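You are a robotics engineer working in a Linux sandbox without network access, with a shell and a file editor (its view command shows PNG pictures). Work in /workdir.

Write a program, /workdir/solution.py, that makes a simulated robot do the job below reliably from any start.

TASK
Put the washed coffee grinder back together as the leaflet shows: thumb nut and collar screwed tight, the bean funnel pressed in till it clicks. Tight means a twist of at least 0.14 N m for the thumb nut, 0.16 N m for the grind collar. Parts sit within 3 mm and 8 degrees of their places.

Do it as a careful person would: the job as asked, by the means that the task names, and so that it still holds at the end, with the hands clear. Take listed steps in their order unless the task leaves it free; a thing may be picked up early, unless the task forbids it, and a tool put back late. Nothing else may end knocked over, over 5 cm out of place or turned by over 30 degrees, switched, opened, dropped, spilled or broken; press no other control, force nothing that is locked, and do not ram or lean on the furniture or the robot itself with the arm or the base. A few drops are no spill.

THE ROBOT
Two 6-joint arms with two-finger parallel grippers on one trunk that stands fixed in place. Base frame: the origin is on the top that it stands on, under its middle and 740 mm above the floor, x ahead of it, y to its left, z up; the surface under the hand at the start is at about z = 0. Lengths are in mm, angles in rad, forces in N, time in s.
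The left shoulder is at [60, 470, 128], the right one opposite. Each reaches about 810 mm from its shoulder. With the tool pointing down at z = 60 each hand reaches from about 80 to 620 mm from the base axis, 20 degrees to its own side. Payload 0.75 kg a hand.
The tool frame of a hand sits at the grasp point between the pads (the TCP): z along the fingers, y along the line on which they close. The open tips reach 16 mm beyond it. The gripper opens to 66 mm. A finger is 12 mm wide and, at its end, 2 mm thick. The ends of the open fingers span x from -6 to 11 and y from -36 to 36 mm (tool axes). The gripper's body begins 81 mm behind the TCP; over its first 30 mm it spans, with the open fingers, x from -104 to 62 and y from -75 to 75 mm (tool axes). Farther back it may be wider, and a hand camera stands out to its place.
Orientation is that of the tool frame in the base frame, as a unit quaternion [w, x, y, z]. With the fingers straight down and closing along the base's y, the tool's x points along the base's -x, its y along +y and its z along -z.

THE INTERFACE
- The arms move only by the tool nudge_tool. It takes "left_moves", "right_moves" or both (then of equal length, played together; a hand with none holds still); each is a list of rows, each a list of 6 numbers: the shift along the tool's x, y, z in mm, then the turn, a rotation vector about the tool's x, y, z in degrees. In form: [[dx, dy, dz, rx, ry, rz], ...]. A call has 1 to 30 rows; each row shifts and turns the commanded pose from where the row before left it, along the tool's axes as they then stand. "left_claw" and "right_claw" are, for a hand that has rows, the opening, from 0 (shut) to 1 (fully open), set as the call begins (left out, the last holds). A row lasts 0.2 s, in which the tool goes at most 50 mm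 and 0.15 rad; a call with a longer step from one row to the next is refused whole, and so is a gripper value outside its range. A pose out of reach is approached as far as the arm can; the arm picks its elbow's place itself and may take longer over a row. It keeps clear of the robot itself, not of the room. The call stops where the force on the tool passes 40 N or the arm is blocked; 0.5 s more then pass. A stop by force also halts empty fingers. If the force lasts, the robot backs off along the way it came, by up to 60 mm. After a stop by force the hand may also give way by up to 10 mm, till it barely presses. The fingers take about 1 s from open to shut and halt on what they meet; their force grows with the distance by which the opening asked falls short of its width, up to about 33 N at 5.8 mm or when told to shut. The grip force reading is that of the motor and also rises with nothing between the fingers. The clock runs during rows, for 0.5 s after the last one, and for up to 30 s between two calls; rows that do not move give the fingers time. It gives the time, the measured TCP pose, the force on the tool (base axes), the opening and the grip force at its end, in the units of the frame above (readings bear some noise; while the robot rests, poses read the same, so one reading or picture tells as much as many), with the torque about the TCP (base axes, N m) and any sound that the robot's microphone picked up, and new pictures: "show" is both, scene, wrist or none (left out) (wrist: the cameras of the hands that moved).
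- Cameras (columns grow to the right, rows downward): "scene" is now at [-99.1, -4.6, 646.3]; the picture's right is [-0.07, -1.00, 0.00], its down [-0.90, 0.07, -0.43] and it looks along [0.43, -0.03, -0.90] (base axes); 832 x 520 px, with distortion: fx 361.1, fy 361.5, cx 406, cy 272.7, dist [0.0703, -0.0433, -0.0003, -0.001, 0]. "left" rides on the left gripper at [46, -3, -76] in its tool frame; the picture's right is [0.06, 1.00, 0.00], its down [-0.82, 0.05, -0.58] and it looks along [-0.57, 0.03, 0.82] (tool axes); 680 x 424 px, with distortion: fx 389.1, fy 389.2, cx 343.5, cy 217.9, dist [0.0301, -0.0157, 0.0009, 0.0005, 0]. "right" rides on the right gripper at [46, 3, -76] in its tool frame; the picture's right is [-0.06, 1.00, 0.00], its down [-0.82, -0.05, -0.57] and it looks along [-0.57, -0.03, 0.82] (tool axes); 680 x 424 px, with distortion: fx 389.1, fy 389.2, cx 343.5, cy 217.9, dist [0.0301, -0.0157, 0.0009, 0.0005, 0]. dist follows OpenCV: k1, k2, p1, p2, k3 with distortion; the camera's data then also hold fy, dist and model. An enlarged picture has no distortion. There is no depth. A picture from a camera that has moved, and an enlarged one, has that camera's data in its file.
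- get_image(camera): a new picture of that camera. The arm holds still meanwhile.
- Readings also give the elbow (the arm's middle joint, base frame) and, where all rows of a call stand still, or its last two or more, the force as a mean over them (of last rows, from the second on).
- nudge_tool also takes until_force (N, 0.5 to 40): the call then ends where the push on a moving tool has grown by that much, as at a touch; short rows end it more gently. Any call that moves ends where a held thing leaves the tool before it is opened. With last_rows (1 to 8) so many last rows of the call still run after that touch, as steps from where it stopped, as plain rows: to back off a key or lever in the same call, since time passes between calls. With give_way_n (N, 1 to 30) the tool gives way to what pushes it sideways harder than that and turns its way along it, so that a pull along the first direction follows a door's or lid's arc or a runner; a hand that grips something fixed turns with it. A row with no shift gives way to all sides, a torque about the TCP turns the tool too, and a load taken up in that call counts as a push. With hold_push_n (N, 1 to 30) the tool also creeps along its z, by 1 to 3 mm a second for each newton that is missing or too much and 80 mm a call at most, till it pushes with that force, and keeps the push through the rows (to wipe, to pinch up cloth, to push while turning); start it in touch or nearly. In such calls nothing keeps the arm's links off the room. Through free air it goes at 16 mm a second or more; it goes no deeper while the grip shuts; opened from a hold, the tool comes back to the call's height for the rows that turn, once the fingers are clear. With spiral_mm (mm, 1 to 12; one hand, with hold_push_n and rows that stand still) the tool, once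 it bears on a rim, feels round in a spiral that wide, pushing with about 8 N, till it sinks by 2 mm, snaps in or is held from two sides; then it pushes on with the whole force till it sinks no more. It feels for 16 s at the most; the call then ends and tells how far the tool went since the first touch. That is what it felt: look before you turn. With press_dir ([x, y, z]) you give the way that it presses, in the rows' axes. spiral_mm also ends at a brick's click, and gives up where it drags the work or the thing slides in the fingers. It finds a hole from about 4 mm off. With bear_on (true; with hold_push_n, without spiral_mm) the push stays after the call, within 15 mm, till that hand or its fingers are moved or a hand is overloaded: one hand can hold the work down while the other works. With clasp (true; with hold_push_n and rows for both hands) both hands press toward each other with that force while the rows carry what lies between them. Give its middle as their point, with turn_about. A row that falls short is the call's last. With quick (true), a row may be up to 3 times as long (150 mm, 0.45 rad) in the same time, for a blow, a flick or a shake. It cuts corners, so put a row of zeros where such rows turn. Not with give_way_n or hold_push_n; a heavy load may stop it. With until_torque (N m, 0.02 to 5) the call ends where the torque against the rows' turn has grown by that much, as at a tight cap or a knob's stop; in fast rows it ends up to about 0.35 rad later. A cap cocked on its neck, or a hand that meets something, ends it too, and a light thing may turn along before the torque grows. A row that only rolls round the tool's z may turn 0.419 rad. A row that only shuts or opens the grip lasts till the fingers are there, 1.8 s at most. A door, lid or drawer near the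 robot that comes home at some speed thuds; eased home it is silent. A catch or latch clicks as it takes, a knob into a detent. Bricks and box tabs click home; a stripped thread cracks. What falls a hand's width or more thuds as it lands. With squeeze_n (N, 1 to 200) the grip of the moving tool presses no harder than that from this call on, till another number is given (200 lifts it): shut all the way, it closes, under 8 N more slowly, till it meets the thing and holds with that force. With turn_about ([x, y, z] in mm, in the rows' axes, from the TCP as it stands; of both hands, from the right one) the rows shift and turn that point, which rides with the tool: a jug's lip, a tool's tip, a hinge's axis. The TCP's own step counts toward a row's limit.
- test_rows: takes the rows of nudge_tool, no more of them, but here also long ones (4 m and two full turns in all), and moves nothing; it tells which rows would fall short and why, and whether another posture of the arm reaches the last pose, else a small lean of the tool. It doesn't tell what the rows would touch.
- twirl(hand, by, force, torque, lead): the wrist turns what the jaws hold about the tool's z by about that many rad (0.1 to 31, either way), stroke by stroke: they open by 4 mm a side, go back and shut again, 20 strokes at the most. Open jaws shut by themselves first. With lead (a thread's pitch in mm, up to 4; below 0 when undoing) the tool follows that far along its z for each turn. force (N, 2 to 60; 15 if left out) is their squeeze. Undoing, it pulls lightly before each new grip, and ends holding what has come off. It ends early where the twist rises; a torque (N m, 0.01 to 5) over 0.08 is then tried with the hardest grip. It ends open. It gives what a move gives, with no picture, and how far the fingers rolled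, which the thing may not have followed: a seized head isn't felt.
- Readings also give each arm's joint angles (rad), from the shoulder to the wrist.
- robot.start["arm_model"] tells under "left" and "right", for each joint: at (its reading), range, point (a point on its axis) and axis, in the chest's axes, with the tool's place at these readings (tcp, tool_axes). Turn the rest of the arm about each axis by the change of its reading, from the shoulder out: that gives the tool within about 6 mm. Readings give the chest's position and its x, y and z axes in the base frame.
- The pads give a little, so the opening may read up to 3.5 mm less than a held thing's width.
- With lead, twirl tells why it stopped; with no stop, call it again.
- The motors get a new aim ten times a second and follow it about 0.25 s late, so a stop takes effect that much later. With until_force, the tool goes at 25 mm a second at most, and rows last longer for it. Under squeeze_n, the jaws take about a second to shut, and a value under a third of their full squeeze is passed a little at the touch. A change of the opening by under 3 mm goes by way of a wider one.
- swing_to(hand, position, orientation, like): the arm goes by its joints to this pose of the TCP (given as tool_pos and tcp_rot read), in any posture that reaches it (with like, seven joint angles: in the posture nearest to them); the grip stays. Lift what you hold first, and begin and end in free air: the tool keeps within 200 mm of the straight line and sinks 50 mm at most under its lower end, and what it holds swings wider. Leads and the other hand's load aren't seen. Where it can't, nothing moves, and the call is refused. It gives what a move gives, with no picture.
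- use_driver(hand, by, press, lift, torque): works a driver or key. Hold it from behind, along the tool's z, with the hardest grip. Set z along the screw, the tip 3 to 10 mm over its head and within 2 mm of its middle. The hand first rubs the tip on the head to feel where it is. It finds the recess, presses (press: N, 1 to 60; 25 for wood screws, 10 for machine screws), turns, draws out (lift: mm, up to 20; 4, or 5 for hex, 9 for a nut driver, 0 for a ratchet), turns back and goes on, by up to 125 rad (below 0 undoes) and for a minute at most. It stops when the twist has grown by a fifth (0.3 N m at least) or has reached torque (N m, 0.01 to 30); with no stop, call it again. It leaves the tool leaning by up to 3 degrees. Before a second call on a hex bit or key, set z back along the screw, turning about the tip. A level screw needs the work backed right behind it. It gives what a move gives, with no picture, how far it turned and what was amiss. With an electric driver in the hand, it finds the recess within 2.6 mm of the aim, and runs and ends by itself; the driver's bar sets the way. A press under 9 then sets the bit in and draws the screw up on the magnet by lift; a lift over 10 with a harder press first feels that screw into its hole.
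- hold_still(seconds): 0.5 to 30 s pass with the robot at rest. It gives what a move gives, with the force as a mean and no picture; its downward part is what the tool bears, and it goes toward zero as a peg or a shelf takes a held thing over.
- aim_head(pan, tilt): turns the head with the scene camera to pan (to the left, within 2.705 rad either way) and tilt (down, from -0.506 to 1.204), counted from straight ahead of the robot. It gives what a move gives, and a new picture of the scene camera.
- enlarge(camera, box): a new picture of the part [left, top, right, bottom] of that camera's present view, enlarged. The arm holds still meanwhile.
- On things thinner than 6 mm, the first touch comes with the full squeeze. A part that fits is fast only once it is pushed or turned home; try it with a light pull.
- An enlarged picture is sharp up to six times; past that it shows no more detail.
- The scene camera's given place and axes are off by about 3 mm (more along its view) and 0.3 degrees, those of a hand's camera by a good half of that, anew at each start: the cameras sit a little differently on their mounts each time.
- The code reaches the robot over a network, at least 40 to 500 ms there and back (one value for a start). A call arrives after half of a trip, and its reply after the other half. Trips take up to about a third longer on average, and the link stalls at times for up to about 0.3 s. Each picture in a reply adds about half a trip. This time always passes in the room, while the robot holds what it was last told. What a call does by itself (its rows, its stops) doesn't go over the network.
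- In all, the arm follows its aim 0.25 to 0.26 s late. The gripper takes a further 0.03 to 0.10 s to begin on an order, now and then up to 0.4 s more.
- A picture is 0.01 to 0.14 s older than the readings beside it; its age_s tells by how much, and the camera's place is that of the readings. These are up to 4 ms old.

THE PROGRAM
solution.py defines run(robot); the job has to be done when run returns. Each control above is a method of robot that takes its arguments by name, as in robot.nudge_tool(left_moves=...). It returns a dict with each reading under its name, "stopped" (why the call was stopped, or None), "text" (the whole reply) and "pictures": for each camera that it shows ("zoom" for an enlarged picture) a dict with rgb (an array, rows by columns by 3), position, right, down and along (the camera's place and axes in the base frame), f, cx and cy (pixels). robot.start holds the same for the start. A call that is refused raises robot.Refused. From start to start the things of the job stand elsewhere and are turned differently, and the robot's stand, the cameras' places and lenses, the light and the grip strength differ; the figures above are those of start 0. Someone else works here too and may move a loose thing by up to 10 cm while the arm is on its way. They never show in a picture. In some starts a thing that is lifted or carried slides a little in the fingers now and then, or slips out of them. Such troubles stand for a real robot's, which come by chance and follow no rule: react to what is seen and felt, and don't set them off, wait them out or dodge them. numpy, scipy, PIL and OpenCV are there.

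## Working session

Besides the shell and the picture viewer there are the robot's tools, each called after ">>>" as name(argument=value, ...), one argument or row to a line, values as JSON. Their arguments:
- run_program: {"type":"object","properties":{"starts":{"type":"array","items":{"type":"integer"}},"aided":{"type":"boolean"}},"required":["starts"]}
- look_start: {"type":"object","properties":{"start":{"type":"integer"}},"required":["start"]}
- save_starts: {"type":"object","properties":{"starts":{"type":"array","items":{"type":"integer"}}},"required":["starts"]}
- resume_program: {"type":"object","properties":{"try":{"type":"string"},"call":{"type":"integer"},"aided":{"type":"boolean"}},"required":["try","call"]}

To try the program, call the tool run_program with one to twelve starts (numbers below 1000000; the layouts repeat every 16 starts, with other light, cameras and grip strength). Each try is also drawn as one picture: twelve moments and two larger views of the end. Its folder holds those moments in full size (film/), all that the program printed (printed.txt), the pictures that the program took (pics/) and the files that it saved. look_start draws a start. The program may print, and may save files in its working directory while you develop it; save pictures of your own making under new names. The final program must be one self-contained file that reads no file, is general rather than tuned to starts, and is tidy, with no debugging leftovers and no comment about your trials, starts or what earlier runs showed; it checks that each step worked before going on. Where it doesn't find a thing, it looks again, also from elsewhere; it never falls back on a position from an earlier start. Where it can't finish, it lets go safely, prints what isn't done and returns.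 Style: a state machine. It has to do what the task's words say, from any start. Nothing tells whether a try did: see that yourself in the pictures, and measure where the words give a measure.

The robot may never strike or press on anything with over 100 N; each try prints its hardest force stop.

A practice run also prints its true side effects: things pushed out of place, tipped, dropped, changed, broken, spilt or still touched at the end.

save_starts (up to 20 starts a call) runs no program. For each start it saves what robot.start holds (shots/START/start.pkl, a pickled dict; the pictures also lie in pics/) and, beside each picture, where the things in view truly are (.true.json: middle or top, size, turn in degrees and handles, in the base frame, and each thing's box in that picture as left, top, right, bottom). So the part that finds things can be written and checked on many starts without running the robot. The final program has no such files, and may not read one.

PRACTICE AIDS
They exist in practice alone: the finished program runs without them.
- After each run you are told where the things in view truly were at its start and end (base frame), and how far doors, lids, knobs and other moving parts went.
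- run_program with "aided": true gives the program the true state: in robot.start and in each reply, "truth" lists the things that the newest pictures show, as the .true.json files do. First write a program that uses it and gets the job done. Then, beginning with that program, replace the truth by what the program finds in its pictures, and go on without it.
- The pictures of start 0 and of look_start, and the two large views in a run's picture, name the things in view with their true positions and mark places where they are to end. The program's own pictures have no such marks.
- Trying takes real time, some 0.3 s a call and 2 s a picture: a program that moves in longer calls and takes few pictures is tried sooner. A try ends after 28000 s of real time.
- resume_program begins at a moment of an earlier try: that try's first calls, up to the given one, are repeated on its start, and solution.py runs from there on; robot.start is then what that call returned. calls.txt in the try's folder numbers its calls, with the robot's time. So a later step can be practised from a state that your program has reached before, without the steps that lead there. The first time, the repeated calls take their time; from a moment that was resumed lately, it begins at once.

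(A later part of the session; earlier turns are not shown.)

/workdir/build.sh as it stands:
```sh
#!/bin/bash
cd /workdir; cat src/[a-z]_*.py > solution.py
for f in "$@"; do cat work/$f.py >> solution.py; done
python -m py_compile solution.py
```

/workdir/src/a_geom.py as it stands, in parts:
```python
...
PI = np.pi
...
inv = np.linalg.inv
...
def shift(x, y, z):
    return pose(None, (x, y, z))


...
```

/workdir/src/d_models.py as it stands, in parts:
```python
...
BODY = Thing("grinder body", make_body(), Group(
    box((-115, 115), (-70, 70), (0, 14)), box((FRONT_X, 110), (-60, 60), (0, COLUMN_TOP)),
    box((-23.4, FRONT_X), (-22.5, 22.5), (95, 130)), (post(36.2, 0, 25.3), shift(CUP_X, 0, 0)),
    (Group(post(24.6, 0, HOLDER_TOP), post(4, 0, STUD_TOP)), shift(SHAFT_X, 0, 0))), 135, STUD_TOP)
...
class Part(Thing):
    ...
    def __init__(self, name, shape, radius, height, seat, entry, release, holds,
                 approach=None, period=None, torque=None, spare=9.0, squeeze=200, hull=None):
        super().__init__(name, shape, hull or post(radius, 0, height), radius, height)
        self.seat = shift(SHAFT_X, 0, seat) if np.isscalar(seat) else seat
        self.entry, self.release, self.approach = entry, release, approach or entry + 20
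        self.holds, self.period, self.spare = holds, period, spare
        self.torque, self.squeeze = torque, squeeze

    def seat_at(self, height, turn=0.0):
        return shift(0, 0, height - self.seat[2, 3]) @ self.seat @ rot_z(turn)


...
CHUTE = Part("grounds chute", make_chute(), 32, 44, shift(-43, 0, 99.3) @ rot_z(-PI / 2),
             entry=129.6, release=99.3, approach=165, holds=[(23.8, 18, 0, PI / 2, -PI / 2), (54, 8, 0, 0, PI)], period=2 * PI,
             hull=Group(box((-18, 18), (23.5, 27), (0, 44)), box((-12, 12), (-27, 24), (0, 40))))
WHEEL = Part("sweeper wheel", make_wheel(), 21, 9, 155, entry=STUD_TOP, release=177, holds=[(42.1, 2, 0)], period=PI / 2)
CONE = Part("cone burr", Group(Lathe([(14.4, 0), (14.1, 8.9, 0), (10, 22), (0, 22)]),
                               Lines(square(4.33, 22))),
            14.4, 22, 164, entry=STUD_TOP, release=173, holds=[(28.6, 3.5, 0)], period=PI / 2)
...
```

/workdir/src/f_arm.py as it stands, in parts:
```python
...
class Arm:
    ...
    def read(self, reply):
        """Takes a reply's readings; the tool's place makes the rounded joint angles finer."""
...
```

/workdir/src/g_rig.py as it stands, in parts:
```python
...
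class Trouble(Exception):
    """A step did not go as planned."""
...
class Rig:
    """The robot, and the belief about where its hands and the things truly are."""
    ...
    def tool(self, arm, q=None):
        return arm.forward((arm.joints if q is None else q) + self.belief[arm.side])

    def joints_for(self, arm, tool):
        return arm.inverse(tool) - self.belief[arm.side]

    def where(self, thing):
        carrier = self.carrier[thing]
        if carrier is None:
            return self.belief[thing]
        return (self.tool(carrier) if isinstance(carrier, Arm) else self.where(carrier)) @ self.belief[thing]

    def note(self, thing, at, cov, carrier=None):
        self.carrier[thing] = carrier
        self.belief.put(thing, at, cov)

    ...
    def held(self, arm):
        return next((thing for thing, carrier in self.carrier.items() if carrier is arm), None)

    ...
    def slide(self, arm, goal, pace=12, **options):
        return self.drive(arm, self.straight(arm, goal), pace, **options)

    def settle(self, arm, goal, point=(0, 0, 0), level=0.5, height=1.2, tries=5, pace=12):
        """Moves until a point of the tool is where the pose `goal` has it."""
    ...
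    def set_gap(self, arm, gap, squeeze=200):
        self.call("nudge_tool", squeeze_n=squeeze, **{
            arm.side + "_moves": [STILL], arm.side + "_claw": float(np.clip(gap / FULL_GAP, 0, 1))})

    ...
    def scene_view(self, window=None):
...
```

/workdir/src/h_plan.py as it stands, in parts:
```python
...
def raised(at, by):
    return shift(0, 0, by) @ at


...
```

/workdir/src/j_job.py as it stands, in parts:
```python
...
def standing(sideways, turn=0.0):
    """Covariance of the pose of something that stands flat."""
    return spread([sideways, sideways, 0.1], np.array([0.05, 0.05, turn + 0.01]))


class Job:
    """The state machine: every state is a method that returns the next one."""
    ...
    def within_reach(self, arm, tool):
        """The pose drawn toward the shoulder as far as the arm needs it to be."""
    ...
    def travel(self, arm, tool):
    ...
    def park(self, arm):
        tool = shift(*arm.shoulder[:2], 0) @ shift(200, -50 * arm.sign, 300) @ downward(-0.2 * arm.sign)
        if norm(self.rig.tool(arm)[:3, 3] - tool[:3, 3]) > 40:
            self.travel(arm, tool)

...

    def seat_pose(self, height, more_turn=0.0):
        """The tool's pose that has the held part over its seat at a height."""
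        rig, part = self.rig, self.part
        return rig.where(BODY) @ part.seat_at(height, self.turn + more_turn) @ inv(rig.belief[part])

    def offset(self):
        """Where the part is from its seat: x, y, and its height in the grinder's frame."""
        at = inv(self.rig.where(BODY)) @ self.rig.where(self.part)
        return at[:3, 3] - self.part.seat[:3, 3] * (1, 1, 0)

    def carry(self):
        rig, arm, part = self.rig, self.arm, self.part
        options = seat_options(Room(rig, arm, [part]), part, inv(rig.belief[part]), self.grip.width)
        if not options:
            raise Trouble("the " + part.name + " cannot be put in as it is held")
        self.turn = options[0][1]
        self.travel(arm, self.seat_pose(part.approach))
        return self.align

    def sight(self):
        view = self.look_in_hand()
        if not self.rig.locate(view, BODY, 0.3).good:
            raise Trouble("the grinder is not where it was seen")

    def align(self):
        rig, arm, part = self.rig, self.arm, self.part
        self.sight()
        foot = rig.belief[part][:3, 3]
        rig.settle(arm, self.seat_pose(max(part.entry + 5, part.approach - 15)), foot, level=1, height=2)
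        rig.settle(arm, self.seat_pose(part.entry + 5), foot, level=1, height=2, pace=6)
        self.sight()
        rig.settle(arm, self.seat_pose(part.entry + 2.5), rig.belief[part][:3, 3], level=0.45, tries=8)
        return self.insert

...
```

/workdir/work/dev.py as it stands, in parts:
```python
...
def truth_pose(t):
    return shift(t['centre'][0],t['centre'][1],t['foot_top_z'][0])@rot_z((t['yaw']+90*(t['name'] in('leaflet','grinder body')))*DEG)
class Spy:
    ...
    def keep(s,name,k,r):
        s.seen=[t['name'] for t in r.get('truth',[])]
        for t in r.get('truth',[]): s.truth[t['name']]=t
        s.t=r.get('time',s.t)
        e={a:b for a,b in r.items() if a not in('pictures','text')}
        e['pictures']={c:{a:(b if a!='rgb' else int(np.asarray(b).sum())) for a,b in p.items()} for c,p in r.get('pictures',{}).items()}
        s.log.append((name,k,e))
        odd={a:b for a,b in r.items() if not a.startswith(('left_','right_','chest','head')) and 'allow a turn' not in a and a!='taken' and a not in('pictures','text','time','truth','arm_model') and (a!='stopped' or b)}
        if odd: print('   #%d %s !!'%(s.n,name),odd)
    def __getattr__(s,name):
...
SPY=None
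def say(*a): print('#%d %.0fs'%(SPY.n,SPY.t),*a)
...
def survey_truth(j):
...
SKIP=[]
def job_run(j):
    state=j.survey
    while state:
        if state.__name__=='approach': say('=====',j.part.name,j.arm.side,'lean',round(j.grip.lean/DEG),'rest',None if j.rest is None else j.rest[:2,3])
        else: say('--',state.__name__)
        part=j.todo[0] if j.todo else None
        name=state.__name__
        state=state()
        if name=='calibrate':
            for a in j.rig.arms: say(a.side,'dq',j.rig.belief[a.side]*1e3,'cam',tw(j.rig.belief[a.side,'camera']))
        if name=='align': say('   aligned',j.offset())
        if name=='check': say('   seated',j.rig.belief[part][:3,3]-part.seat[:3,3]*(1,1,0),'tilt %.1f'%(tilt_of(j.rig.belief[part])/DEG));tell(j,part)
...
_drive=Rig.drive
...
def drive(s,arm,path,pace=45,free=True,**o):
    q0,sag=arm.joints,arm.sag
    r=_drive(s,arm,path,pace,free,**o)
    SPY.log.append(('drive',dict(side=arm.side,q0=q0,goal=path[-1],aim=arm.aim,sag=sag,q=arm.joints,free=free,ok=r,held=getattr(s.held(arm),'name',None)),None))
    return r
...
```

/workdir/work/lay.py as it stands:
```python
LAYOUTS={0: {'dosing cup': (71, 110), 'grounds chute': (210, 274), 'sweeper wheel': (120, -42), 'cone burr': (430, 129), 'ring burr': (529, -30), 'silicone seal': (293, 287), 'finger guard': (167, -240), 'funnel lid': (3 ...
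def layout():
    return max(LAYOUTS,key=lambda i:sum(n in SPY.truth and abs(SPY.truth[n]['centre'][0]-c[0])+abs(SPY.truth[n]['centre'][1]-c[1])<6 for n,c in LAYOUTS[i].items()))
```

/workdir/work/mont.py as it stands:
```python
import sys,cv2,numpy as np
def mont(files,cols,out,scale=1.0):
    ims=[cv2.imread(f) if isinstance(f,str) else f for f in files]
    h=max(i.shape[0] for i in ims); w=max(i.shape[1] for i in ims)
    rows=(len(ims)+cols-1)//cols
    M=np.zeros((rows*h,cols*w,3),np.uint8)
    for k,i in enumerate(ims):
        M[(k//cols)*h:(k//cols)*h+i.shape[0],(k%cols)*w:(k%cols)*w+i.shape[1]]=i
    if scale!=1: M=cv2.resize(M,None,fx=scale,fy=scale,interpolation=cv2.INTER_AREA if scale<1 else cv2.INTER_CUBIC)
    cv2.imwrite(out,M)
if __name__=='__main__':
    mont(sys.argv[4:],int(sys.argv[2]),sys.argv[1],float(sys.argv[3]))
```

```bash
cd /workdir && python - <<'EOF'
p='src/j_job.py';s=open(p).read()
s=s.replace('''        self.travel(arm, self.seat_pose(part.approach))
''','''        self.travel(arm, self.seat_pose(part.approach, part.standoff))
''')
s=s.replace('''    def seat_pose(self, height, more_turn=0.0):
        """The tool's pose that has the held part over its seat at a height."""
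        rig, part = self.rig, self.part
        return rig.where(BODY) @ part.seat_at(height, self.turn + more_turn) @ inv(rig.belief[part])
''','''    def seat_pose(self, height, x=0.0, y=0.0):
        """The tool's pose that has the held part over its seat at a height, shifted by x and y."""
        rig, part = self.rig, self.part
        return rig.where(BODY) @ shift(x, y, 0) @ part.seat_at(height, self.turn) @ inv(rig.belief[part])
''')
s=s.replace('''        rig.settle(arm, self.seat_pose(max(part.entry + 5, part.approach - 15)), foot, level=1, height=2)
        rig.settle(arm, self.seat_pose(part.entry + 5), foot, level=1, height=2, pace=6)
        self.sight()
        rig.settle(arm, self.seat_pose(part.entry + 2.5), rig.belief[part][:3, 3], level=0.45, tries=8)
''','''        rig.settle(arm, self.seat_pose(part.entry + 9, part.standoff), foot, level=2, height=3, tries=2, pace=8)
        self.sight()
        rig.settle(arm, self.seat_pose(part.entry + 5), rig.belief[part][:3, 3], level=0.6, height=2.5, tries=8)
''')
open(p,'w').write(s)
p='src/d_models.py';s=open(p).read()
s=s.replace("squeeze=200, hull=None):","squeeze=200, standoff=0.0, hull=None):")
s=s.replace("self.torque, self.squeeze = torque, squeeze","self.torque, self.squeeze, self.standoff = torque, squeeze, standoff")
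s=s.replace("entry=129.6, release=99.3, approach=165, holds=[(23.8, 18, 0, PI / 2, -PI / 2), (54, 8, 0, 0, PI)], period=2 * PI,","entry=129.6, release=99.3, approach=165, standoff=-9, period=2 * PI,\n             holds=[(23.8, 18, 0, PI / 2, -PI / 2), (54, 8, 0, 0, PI)],")
open(p,'w').write(s)
p='work/dev.py';s=open(p).read()
s=s.replace('''        state=state()
''','''        try: state=state()
        except Trouble as e:
            say('TROUBLE',e);j.nt=getattr(j,'nt',0)+1
            if j.nt>4 or 'RECOVER' not in globals(): raise
            state=RECOVER(j);continue
''')
open(p,'w').write(s)
EOF
cat > work/x5.py <<'EOF'
def RECOVER(j):
    rig,arm,part=j.rig,j.arm,j.part
    if rig.held(arm) and abs(arm.gap-j.grip.width)<4.5 and 'left the tool' not in rig.heard+str([e[2].get('stopped') for e in SPY.log[-6:] if isinstance(e[2],dict)]): raise Trouble('still held')
    rig.set_gap(arm,66);rig.slide(arm,j.within_reach(arm,raised(rig.tool(arm),60)));rig.carrier.pop(part);j.park(arm)
    rig.scene_view();t=SPY.truth[part.name];say('refound',t)
    rig.note(part,truth_pose(t),standing(2,2 if part.period else 0))
    return j.choose
def survey(j):
    SKIP.extend({9:'cup chute wheel cone nut'.split(),5:['cup','chute'],10:'cup chute wheel cone nut ring'.split(),2:['cup']}.get(layout(),[]))
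    return survey_truth(j)
Job.survey=survey
def st(j): return j.offset(),'F',j.rig.reply[j.arm.side+'_ft_force']
def trials(j):
    rig,arm,part=j.rig,j.arm,j.part
    rng=np.random.default_rng(1)
    for k in range(20):
        m='ABCD'[k%4];off=rng.choice([-1,1],2)*rng.uniform(.5,1.3,2)
        say('trial',m,off,'from',j.offset())
        rig.slide(arm,j.seat_pose(189),pace=4,free=False,tell=0)
        if j.offset()[2]>195: say('  on stud',*st(j))
        elif m=='A':
            for g in (183,180,177,174,171):
                rig.slide(arm,j.seat_pose(g,*off),pace=3,free=False,tell=0);say('   A',g,*st(j))
                if j.offset()[2]<180.5: break
        elif m=='B':
            rig.slide(arm,j.seat_pose(189,*off),pace=4,free=False,tell=0)
            rig.slide(arm,j.seat_pose(176,*off),pace=5,free=False,tell=0);say('   B',*st(j))
        elif m=='C':
            rig.slide(arm,j.seat_pose(178,*off),pace=5,free=False,tell=0);say('   C0',*st(j))
            for r in(1.5,2.5):
                if j.offset()[2]<180.5: break
                rig.drive(arm,[rig.joints_for(arm,j.seat_pose(177,*(off+r*np.array([np.cos(a),np.sin(a)])*(a<12)))) for a in np.arange(13)*1.05],free=False);say('   C',r,*st(j))
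        elif m=='D':
            rig.slide(arm,j.seat_pose(189,*off),pace=4,free=False,tell=0)
            ok=rig.slide(arm,j.seat_pose(174,*off),pace=5,free=False,tell=0,until_force=14);say('   D',ok,*st(j))
        rig.slide(arm,j.seat_pose(207),pace=5)
        if k%4==3: j.sight()
        rig.settle(arm,j.seat_pose(203),rig.belief[part][:3,3],level=.6,height=2.5,tries=6)
    return _insert(j)
_insert=Job.insert
def insert(j):
    if layout()==5 and j.part in(WHEEL,CONE) and j.tries==0: return trials(j)
    return _insert(j)
Job.insert=insert
_lower=Job.lower
Job.lower=lambda j,low:_lower(j,low,6 if j.part is CHUTE else 10)
_slide=Rig.slide
EOF
python - <<'EOF'
p='/workdir/work/dev.py';s=open(p).read()
s=s.replace("    r=_drive(s,arm,path,pace,free,**o)","    o.pop('tell',0);r=_drive(s,arm,path,pace,free,**o)")
s=s.replace("""        if odd: print('   #%d %s !!'%(s.n,name),odd)""","""        if odd: print('   #%d %s !!'%(s.n,name),{a:b for a,b in odd.items() if not a.startswith('stopped in')})""")
s=s.replace("def layout():","def layout_():")
open(p,'w').write(s)
p='/workdir/work/lay.py';s=open(p).read()
s=s.replace("def layout():","@functools.lru_cache(None)\ndef layout():")
open(p,'w').write(s)
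EOF
./build.sh dev lay x4 x5
```

```text
(no output)
```

>>> run_program(
  starts=[2,9,5],
  aided=true,
)

```text
start 2: the program ran to its end; ended at 411 s after 191 calls; force stops 0; side effects: grinder nut is still touched; picture: runs/010_start2/film.png
truly, at the start (base frame, mm): dosing cup middle [124.0, -65.0, 31.0], turned -116.0 degrees; grounds chute middle [207.0, 467.0, 22.0], turned -85.0 degrees; sweeper wheel middle [51.0, 272.0, 5.0], turned 123.0 degrees; cone burr middle [425.0, 255.0, 11.0], turned -65.0 degrees; ring burr middle [316.0, 248.0, 12.0], turned -150.0 degrees; silicone seal middle [411.0, 386.0, 5.0], turned 34.0 degrees; finger guard middle [241.0, -254.0, 28.0], turned 114.0 degrees; funnel lid middle [471.0, -316.0, 16.0], turned 82.0 degrees; thumb nut middle [148.0, 205.0, 7.0], turned -111.0 degrees; grind collar middle [151.0, 79.0, 27.0], turned 165.0 degrees; bean funnel middle [378.0, -82.0, 40.0], turned 160.0 degrees; grinder body middle [325.0, 90.0, 99.0], turned -90.0 degrees; leaflet middle [573.0, 402.0, 133.0], turned -86.0 degrees
truly, at the end (base frame, mm): dosing cup middle [124.0, -65.0, 31.0], turned -116.0 degrees; grounds chute middle [282.0, 90.0, 121.0], turned -90.0 degrees; sweeper wheel middle [360.0, 90.0, 160.0], turned 179.0 degrees; cone burr middle [360.0, 90.0, 175.0], turned -89.0 degrees; ring burr middle [316.0, 248.0, 12.0], turned -150.0 degrees; silicone seal middle [411.0, 386.0, 5.0], turned 34.0 degrees; finger guard middle [241.0, -254.0, 28.0], turned 114.0 degrees; funnel lid middle [471.0, -316.0, 16.0], turned 82.0 degrees; thumb nut middle [360.0, 90.0, 199.0], turned -60.0 degrees; grind collar middle [151.0, 79.0, 27.0], turned 165.0 degrees; bean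 funnel middle [378.0, -82.0, 40.0], turned 160.0 degrees; grinder body middle [325.0, 90.0, 99.0], turned -90.0 degrees; leaflet middle [573.0, 402.0, 133.0], turned -86.0 degrees
n
#177 377s    fit thumb nut OK 0.76 n92 s0 [-0.12  0.08  0.1   0.82  0.46  0.  ]
#177 377s    fit grinder body OK 0.83 n165 s0 [ 0.14 -0.4   0.16 -0.06 -0.04 -0.02]
#179 380s    fit thumb nut OK 0.73 n92 s0 [-0.    0.05 -0.01  0.12  0.05  0.  ]
#179 380s    fit grinder body OK 0.82 n163 s0 [ 0.04 -0.11  0.06 -0.04 -0.01  0.01]
#181 384s    aligned [ -0.04  -0.09 203.9 ]
#181 384s -- insert
#182 386s    push [ -0.21   0.19 201.19] miss [-0.18  0.17  1.28] F [8.9, -11.8, 3.9] gap 24.1
#183 387s    push [ -0.52   0.22 196.18] miss [-0.47  0.22 -1.02] F [9.9, -12.0, 4.7] gap 24.1
#184 389s    push [ -0.86   0.51 194.67] miss [-0.86  0.57  2.48] F [8.3, -11.1, 6.3] gap 24.4
#185 391s    push [ -0.85   0.57 194.51] miss [-0.88  0.67  3.84] F [-7.3, 6.6, 1.6] gap 24.4
#186 394s    push [ -0.75   0.5  194.46] miss [-0.85  0.67  5.3 ] F [3.4, -4.3, 13.9] gap 24.4
#187 398s    push [ -0.68   0.51 194.51] miss [-0.83  0.71  6.86] F [-8.4, 7.6, 1.7] gap 24.4
#188 401s    push [ -0.73   0.43 194.45] miss [-0.91  0.69  8.3 ] F [-6.7, 8.2, 5.5] gap 24.4
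#189 405s    push [ -0.7    0.34 194.35] miss [-0.9   0.63  9.71] F [-4.4, 5.7, 8.6] gap 24.4
#190 409s    push [ -0.62   0.34 194.26] miss [-0.82  0.64 11.12] F [-1.0, -0.5, 16.6] gap 24.4
#190 409s -- blocked
#190 409s BLOCKED [ -0.62   0.34 194.26]
#191 410s    TRUTH thumb nut [-0.1  0. ] [192.0, 206.0] yaw -60.0 tilt 0
#191 410s TROUBLE the thumb nut does not go in
Traceback (most recent call last):
  File "solution.py", line 1553, in job_run
    try: state=state()
               ~~~~~^^
  File "solution.py", line 1606, in blocked
    return _blocked(j)
  File "solution.py", line 1400, in blocked
    raise Trouble("the " + part.name + " does not go in")
<run_path>.Trouble: the thumb nut does not go in

During handling of the above exception, another exception occurred:

Traceback (most recent call last):
  File "solution.py", line 1565, in run
    try: job_run(JOB)
         ~~~~~~~^^^^^
  File "solution.py", line 1557, in job_run
    state=RECOVER(j);continue
  File "solution.py", line 1614, in RECOVER
    if rig.held(arm) and abs(arm.gap-j.grip.width)<4.5 and 'left the tool' not in rig.heard+str([e[2].get('stopped') for e in SPY.log[-6:] if isinstance(e[2],dict)]): raise Trouble('still held')
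                                                                                                                                                                       ^^^^^^^^^^^^^^^^^^^^^^^^^^^
<run_path>.Trouble: still held

start 9: the program ran to its end; ended at 65 s after 29 calls; force stops 0; side effects: grinder ring is still touched; picture: runs/010_start9/film.png
truly, at the start (base frame, mm): dosing cup middle [195.0, -129.0, 31.0], turned -169.0 degrees; grounds chute middle [181.0, 281.0, 22.0], turned 157.0 degrees; sweeper wheel middle [346.0, 352.0, 5.0], turned 40.0 degrees; cone burr middle [195.0, 390.0, 11.0], turned 105.0 degrees; ring burr middle [260.0, 436.0, 12.0], turned -147.0 degrees; silicone seal middle [272.0, 235.0, 5.0], turned -31.0 degrees; finger guard middle [326.0, -193.0, 28.0], turned -169.0 degrees; funnel lid middle [467.0, -346.0, 16.0], turned -175.0 degrees; thumb nut middle [369.0, 240.0, 7.0], turned 154.0 degrees; grind collar middle [434.0, 360.0, 27.0], turned 44.0 degrees; bean funnel middle [489.0, -75.0, 40.0], turned -13.0 degrees; grinder body middle [325.0, 90.0, 99.0], turned -90.0 degrees; leaflet middle [599.0, 390.0, 133.0], turned -90.0 degrees
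truly, at the end (base frame, mm): dosing cup middle [195.0, -129.0, 31.0], turned -169.0 degrees; grounds chute middle [181.0, 281.0, 22.0], turned 157.0 degrees; sweeper wheel middle [346.0, 352.0, 5.0], turned 40.0 degrees; cone burr middle [195.0, 390.0, 11.0], turned 105.0 degrees; ring burr middle [360.0, 91.0, 219.0], turned 90.0 degrees; silicone seal middle [272.0, 235.0, 5.0], turned -31.0 degrees; finger guard middle [326.0, -193.0, 28.0], turned -169.0 degrees; funnel lid middle [467.0, -346.0, 16.0], turned -175.0 degrees; thumb nut middle [369.0, 240.0, 7.0], turned 154.0 degrees; grind collar middle [434.0, 360.0, 27.0], turned 44.0 degrees; bean funnel middle [489.0, -75.0, 40.0], turned -13.0 degrees; grinder body middle [325.0, 90.0, 99.0], turned -90.0 degrees; leaflet middle [599.0, 390.0, 133.0], turned -90.0 degrees
  0.01]
#9 17s    fit grinder body OK 0.74 n480 s1 [ 1.32  0.68  0.72  0.12 -0.07  0.02]
#10 19s    gap 36 -> 36.0 0.0
#13 29s    fit fingers OK 0.92 n195 s1 [ 1.96  0.82 -0.17 -0.03 -0.05 -0.02]
#13 29s    fit grinder body OK 0.66 n577 s6 [22.06  0.44 -1.83 -1.2  -4.09 -2.32]
#14 31s    gap 36 -> 36.0 0.0
#16 35s    fit fingers OK 0.82 n198 s0 [ 0.04 -0.   -0.04  0.06 -0.02 -0.02]
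#16 35s    fit grinder body OK 0.70 n377 s1 [ 1.34  0.32  0.35 -0.01 -0.15 -0.14]
#17 36s    gap 36 -> 36.0 0.1
#17 36s left dq [-22.92 -18.86  17.51  69.54 -17.84 -12.19] cam [ 45.57  -1.51 -74.58 -28.1  -26.5   83.43]
#17 36s right dq [-35.81  -6.74   5.61  78.09  20.11 -45.22] cam [ 45.41   2.45 -75.92 -26.93 -28.53  90.24]
#17 36s -- choose
#18 42s ===== ring burr left lean 0 rest None
#19 43s    gap 61.8 -> 61.9 0.0
#21 47s    fit fingers OK 0.90 n200 s0 [ 0.06  0.02 -0.12  0.02 -0.01  0.04]
#21 47s    fit ring burr OK 0.74 n107 s2 [ 2.34  1.84 -1.49  0.11 -0.21  0.12]
#21 47s -- take
#23 50s    fit ring burr OK 0.74 n212 s0 [-0.19 -0.25 -0.01  0.05  0.08  0.12]
#25 54s    gap 0 -> 41.3 32.5
#27 58s    fit ring burr OK 0.65 n237 s0 [-0.23 -0.05  0.48 -0.1   0.24  0.03]
#27 58s -- carry
#28 63s -- align
#29 64s    fit ring burr BAD 0.34 n237 s2 [ 0.4  -0.26 -0.09  0.06  0.27 -0.09]
#29 64s TROUBLE the ring burr is not in the hand
Traceback (most recent call last):
  File "solution.py", line 1553, in job_run
    try: state=state()
               ~~~~~^^
  File "solution.py", line 1373, in align
    self.sight()
    ~~~~~~~~~~^^
  File "solution.py", line 1367, in sight
    view = self.look_in_hand()
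  File "solution.py", line 1344, in look_in_hand
    raise Trouble("the " + part.name + " is not in the hand")
<run_path>.Trouble: the ring burr is not in the hand

During handling of the above exception, another exception occurred:

Traceback (most recent call last):
  File "solution.py", line 1565, in run
    try: job_run(JOB)
         ~~~~~~~^^^^^
  File "solution.py", line 1557, in job_run
    state=RECOVER(j);continue
  File "solution.py", line 1614, in RECOVER
    if rig.held(arm) and abs(arm.gap-j.grip.width)<4.5 and 'left the tool' not in rig.heard+str([e[2].get('stopped') for e in SPY.log[-6:] if isinstance(e[2],dict)]): raise Trouble('still held')
                                                                                                                                                                       ^^^^^^^^^^^^^^^^^^^^^^^^^^^
<run_path>.Trouble: still held

start 5: the program ran to its end; ended at 703 s after 420 calls; force stops 0; side effects: grinder nut is still touched; picture: runs/010_start5/film.png
truly, at the start (base frame, mm): dosing cup middle [237.0, -198.0, 31.0], turned 173.0 degrees; grounds chute middle [62.0, 93.0, 22.0], turned -110.0 degrees; sweeper wheel middle [386.0, 349.0, 5.0], turned 84.0 degrees; cone burr middle [231.0, 163.0, 11.0], turned -90.0 degrees; ring burr middle [273.0, 360.0, 12.0], turned -95.0 degrees; silicone seal middle [264.0, 436.0, 5.0], turned -64.0 degrees; finger guard middle [167.0, -294.0, 28.0], turned -40.0 degrees; funnel lid middle [413.0, -288.0, 16.0], turned 124.0 degrees; thumb nut middle [136.0, 358.0, 7.0], turned 17.0 degrees; grind collar middle [289.0, 241.0, 27.0], turned 92.0 degrees; bean funnel middle [358.0, -116.0, 40.0], turned -89.0 degrees; grinder body middle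 [275.0, 40.0, 99.0], turned -90.0 degrees; leaflet middle [533.0, 333.0, 133.0], turned -89.0 degrees
truly, at the end (base frame, mm): dosing cup middle [237.0, -198.0, 31.0], turned 173.0 degrees; grounds chute middle [62.0, 93.0, 22.0], turned -110.0 degrees; sweeper wheel middle [310.0, 42.0, 160.0], turned 88.0 degrees; cone burr middle [310.0, 42.0, 175.0], turned -91.0 degrees; ring burr middle [273.0, 360.0, 12.0], turned -95.0 degrees; silicone seal middle [264.0, 436.0, 5.0], turned -64.0 degrees; finger guard middle [167.0, -294.0, 28.0], turned -40.0 degrees; funnel lid middle [413.0, -288.0, 16.0], turned 124.0 degrees; thumb nut middle [310.0, 42.0, 200.0], turned -113.0 degrees; grind collar middle [289.0, 241.0, 27.0], turned 92.0 degrees; bean funnel middle [358.0, -116.0, 40.0], turned -89.0 degrees; grinder body middle [275.0, 41.0, 100.0], turned -90.0 degrees; leaflet middle [533.0, 333.0, 133.0], turned -89.0 degrees
 672s    fit grinder body OK 0.71 n295 s0 [-0.14 -0.15  0.08 -0.05 -0.02 -0.04]
#406 674s    aligned [  0.01   0.11 201.71]
#406 674s -- insert
#407 676s    push [  0.75   0.18 196.86] miss [ 0.79  0.07 -0.84] F [5.5, -12.3, 2.3] gap 23.0
#408 678s    push [  0.68   0.23 194.46] miss [0.66 0.2  1.6 ] F [5.4, -12.8, 3.3] gap 22.6
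#409 680s    push [  0.71   0.22 194.46] miss [0.62 0.29 3.07] F [5.8, -12.8, 6.1] gap 22.6
#410 682s    push [  0.71   0.18 194.45] miss [0.56 0.28 4.54] F [1.0, -3.1, 7.6] gap 22.6
#411 685s    push [  0.74   0.15 194.45] miss [0.56 0.28 6.03] F [0.0, -3.6, 9.9] gap 22.6
#412 688s    push [  0.79   0.23 194.38] miss [0.56 0.43 7.44] F [-4.0, 6.4, 3.6] gap 22.6
#413 692s    push [  0.75   0.08 194.43] miss [0.47 0.35 8.97] F [-2.5, 1.1, 7.8] gap 22.6
#414 695s    push [  0.83   0.01 194.33] miss [ 0.46  0.35 10.34] F [1.5, -4.9, 14.3] gap 22.6
#414 695s -- blocked
#414 695s BLOCKED [  0.83   0.01 194.33]
#415 696s    TRUTH thumb nut [-0.1  0. ] [192.0, 206.0] yaw -111.0 tilt 0
#416 698s -- align
#417 699s    fit thumb nut OK 0.80 n51 s0 [ 0.17 -0.36 -0.18  0.48  0.1  -0.  ]
#417 699s    fit grinder body OK 0.68 n298 s1 [ 0.11  0.17  0.42 -0.13 -0.04  0.04]
#420 703s    fit thumb nut BAD 0.35 n51 s0 [ 0.03  0.03  0.01 -0.01 -0.03 -0.  ]
#420 703s TROUBLE the thumb nut is not in the hand
Traceback (most recent call last):
  File "solution.py", line 1553, in job_run
    try: state=state()
               ~~~~~^^
  File "solution.py", line 1376, in align
    self.sight()
    ~~~~~~~~~~^^
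  File "solution.py", line 1367, in sight
    view = self.look_in_hand()
  File "solution.py", line 1344, in look_in_hand
    raise Trouble("the " + part.name + " is not in the hand")
<run_path>.Trouble: the thumb nut is not in the hand

During handling of the above exception, another exception occurred:

Traceback (most recent call last):
  File "solution.py", line 1565, in run
    try: job_run(JOB)
         ~~~~~~~^^^^^
  File "solution.py", line 1557, in job_run
    state=RECOVER(j);continue
  File "solution.py", line 1614, in RECOVER
    if rig.held(arm) and abs(arm.gap-j.grip.width)<4.5 and 'left the tool' not in rig.heard+str([e[2].get('stopped') for e in SPY.log[-6:] if isinstance(e[2],dict)]): raise Trouble('still held')
                                                                                                                                                                       ^^^^^^^^^^^^^^^^^^^^^^^^^^^
<run_path>.Trouble: still held
```

```bash
cd /workdir; grep -E "trial|   [ABCD]|on stud" runs/010_start5/printed.txt | sed 's/  */ /g; s/^#[0-9]* [0-9]*s//' | awk '/trial/{printf "\n"} {printf "%s |", $0}' | sed 's/from \[[^]]*\]//; s/F \[[^,]*,[^,]*, \([^]]*\)\]/F\1/g' | cut -c1-230; echo; sed -n '/grounds chute left/,/seated/p' runs/010_start2/printed.txt | tail -22 | sed 's/  */ /g'| cut -c1-120
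```

```text
 trial A [-1.26 0.62]  | A 183 [ -0.3 0.81 182.8 ] F2.4 | A 180 [ -0.51 0.59 180.63] F2.5 | A 177 [ -0.76 0.78 178.14] F4.2 |
 trial B [0.75 0.84]  | B [ -0.27 0.03 176.32] F4.5 |
 trial C [-0.83 0.94]  | C0 [ -0.7 0.04 176.49] F3.0 |
 trial D [-1.1 -0.93]  | D False [ -1.2 0.73 182.36] F-3.6 |
 trial A [ 1.13 -0.74]  | A 183 [ 0.79 -1.47 188.1 ] F4.5 | A 180 [ 0.55 -1.35 184.98] F1.9 | A 177 [ 0.75 -1.4 185.06] F10.8 | A 174 [ 0.72 -1.43 184.69] F15.0 | A 171 [ 0.82 -1.33 184.64] F13.1 |
 trial B [-0.61 -0.82]  | B [ -0.08 -0.35 182.78] F9.0 |
 trial C [ 0.71 -1.1 ]  | C0 [ 0.78 -1.22 184.43] F10.2 | C 1.5 [ -0.09 -0.44 182.62] F9.1 | C 2.5 [ -0.36 -0.16 176.36] F5.7 |
 trial D [-0.89 -1.28]  | D False [ -0.6 0.85 185.47] F-5.0 |
 trial A [1.08 0.93]  | A 183 [ -0.08 -0.09 181.52] F3.2 | A 180 [ -0.11 -0.36 178.35] F3.5 |
 trial B [ 0.63 -1.28]  | B [ 0.29 -0.48 183.26] F9.9 |
 trial C [-0.59 1. ]  | C0 [ -0.68 0.39 176.53] F3.2 |
 trial D [-0.99 1.23]  | D True [ -0.2 0.18 176.31] F6.3 |
 trial A [-0.92 -0.87]  | A 183 [ -0.52 0.36 182.64] F2.9 | A 180 [ -0.4 0.08 179.48] F2.2 |
 trial B [-1.01 -1.18]  | B [ -0.34 -0.38 180.28] F5.3 |
 trial C [-0.71 1.17]  | C0 [ -0.4 0.35 176.38] F4.2 |
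 trial D [0.91 1.1 ]  | D True [ -0.53 0.2 176.35] F3.5 |
 trial A [-1.16 -1.05]  | A 183 [ -0.47 -0.78 183.78] F5.6 | A 180 [ -0.82 -0.2 180.5 ] F3.9 | A 177 [ -1.08 -0.42 176.49] F7.4 |
 trial B [0.65 1.14]  | B [ -0.28 -0.21 176.33] F4.3 |
 trial C [-0.57 -1.18]  | C0 [ 0.1 -0.58 183.3 ] F8.3 | C 1.5 [ -0.25 -0.43 176.42] F4.9 |
 trial D [1.2 0.88]  | D True [ -0.48 0.33 176.37] F6.9 |
 trial A [-1.26 0.62]  | A 183 [ -0.79 0.94 182.89] F3.1 | A 180 [ -0.79 0.74 182.52] F4.9 | A 177 [ -0.36 0.17 180.01] F2.2 |
 trial B [0.75 0.84]  | B [ -0.01 0.36 174.94] F3.8 |
 trial C [-0.83 0.94]  | C0 [ -0.23 0.42 174.95] F3.4 |
 trial D [-1.1 -0.93]  | D True [ -0.33 0.06 172.61] F3.9 |
 trial A [ 1.13 -0.74]  | A 183 [ 0.72 -1.22 184.15] F1.8 | A 180 [ 0.89 -0.93 183.26] F0.2 | A 177 [ 0.66 -0.87 182.72] F10.0 | A 174 [ 0.26 -0.24 176.1 ] F-1.1 |
 trial B [-0.61 -0.82]  | B [ 0.48 -0.42 173.98] F3.7 |
 trial C [ 0.71 -1.1 ]  | C0 [ 0.04 -0.34 177.55] F2.2 |
 trial D [-0.89 -1.28]  | D False [ -0.35 -1.72 187.05] F4.1 |
 trial A [1.08 0.93]  | A 183 [ 0.83 -0.98 183.1 ] F3.7 | A 180 [ 0.64 -0.82 182.71] F2.1 | A 177 [ 0. -0.62 179.69] F4.2 |
 trial B [ 0.63 -1.28]  | B [ 1.1 -1.61 183.98] F8.5 |
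 trial C [-0.59 1. ]  | C0 [ 0.24 -0.81 180.93] F4.2 | C 1.5 [ -0.62 0.24 175.92] F-4.7 |
 trial D [-0.99 1.23]  | D False [ -0.29 0.17 179.8 ] F-6.7 |
 trial A [-0.92 -0.87]  | A 183 [ -1.26 -0.84 183.98] F1.4 | A 180 [ -0.85 -0.75 183.18] F4.7 | A 177 [ -0.23 -0.49 179.07] F3.2 |
 trial B [-1.01 -1.18]  | B [ 0.43 -0.58 182.4 ] F7.4 |
 trial C [-0.71 1.17]  | C0 [ -0.21 0.22 176.28] F3.0 |
 trial D [0.91 1.1 ]  | D False [ -0.53 0.11 181.79] F-5.8 |
 trial A [-1.16 -1.05]  | A 183 [ 0.28 -0.48 182.74] F1.8 | A 180 [ 0.09 -0.34 179.21] F3.0 |
 trial B [0.65 1.14]  | B [ 0. 0.32 175.11] F4.3 |
 trial C [-0.57 -1.18]  | C0 [ 0.41 -0.36 180.62] F3.1 | C 1.5 [ 0.44 -0.4 175.5 ] F-1.3 |
 trial D [1.2 0.88]  | D False [ 0.18 -0.28 180.29] F2.5 |

#36 77s -- carry
#37 82s -- align
#38 83s fit grounds chute OK 0.65 n150 s0 [-0.01 -0.1 0.12 0.22 0.11 0.1 ]
#38 83s fit grinder body OK 0.80 n242 s2 [-1.03 -3.05 -3.16 -0.14 0.28 -0.12]
#41 89s fit grounds chute OK 0.68 n150 s0 [-0.03 -0.05 0.05 0.11 0.1 0.07]
#41 89s fit grinder body OK 0.79 n286 s0 [ 0.13 -0.08 -0.01 -0.05 -0.12 -0.04]
#42 91s aligned [ 0.33 0.49 134.61]
#42 91s -- insert
#43 93s push [ 0.05 -0.52 130.99] miss [ 0.15 -0.36 0.37] F [1.4, -1.5, 3.0] gap 22.9
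#44 94s push [ -0.45 0.3 127.06] miss [-0.34 0.39 0.06] F [0.7, -1.8, 3.5] gap 22.9
#45 97s push [ -0.62 -0.09 122.98] miss [-0.56 0.12 -0.09] F [0.7, -1.0, 3.0] gap 22.9
#46 100s push [ -0.45 0.06 116.37] miss [-0.44 0.28 0.39] F [0.7, -0.6, 3.9] gap 22.9
#47 102s push [ -0.43 0.34 110.27] miss [-0.55 0.41 0.91] F [0.5, -0.4, 3.0] gap 22.9
#48 105s push [ 0.61 -0.03 104.33] miss [0.53 0.1 1.07] F [-0.1, -0.8, 3.5] gap 22.9
#49 108s push [ 0.32 0.53 100.34] miss [0.24 0.71 1.04] F [-0.2, -1.5, 3.0] gap 22.9
#50 111s push [ 0.57 0.76 99.44] miss [0.41 0.83 1.66] F [-1.8, 5.3, 3.6] gap 22.9
#50 111s -- let_go
#51 112s gap 30.8 -> 30.7 0.0
#52 115s -- check
#53 116s fit grinder body OK 0.77 n396 s1 [ 0.23 0.51 0.11 0.05 -0.13 -0.06]
#53 116s fit grounds chute OK 0.78 n95 s0 [-0.08 -0.17 -0.86 0.66 -0.21 0.45]
#53 116s seated [-0.14 0.07 98.45] tilt 0.7
```

```bash
cd /workdir && p=runs/010_start9/pics; q=runs/010_start5/pics; r=runs/010_start2/pics; python work/mont.py work/m1.png 3 0.85 $(ls $p/*left.png | tail -2) $(ls $q/*left.png | tail -3) $(ls $r/*left.png | tail -1)
```

```text
(no output)
```

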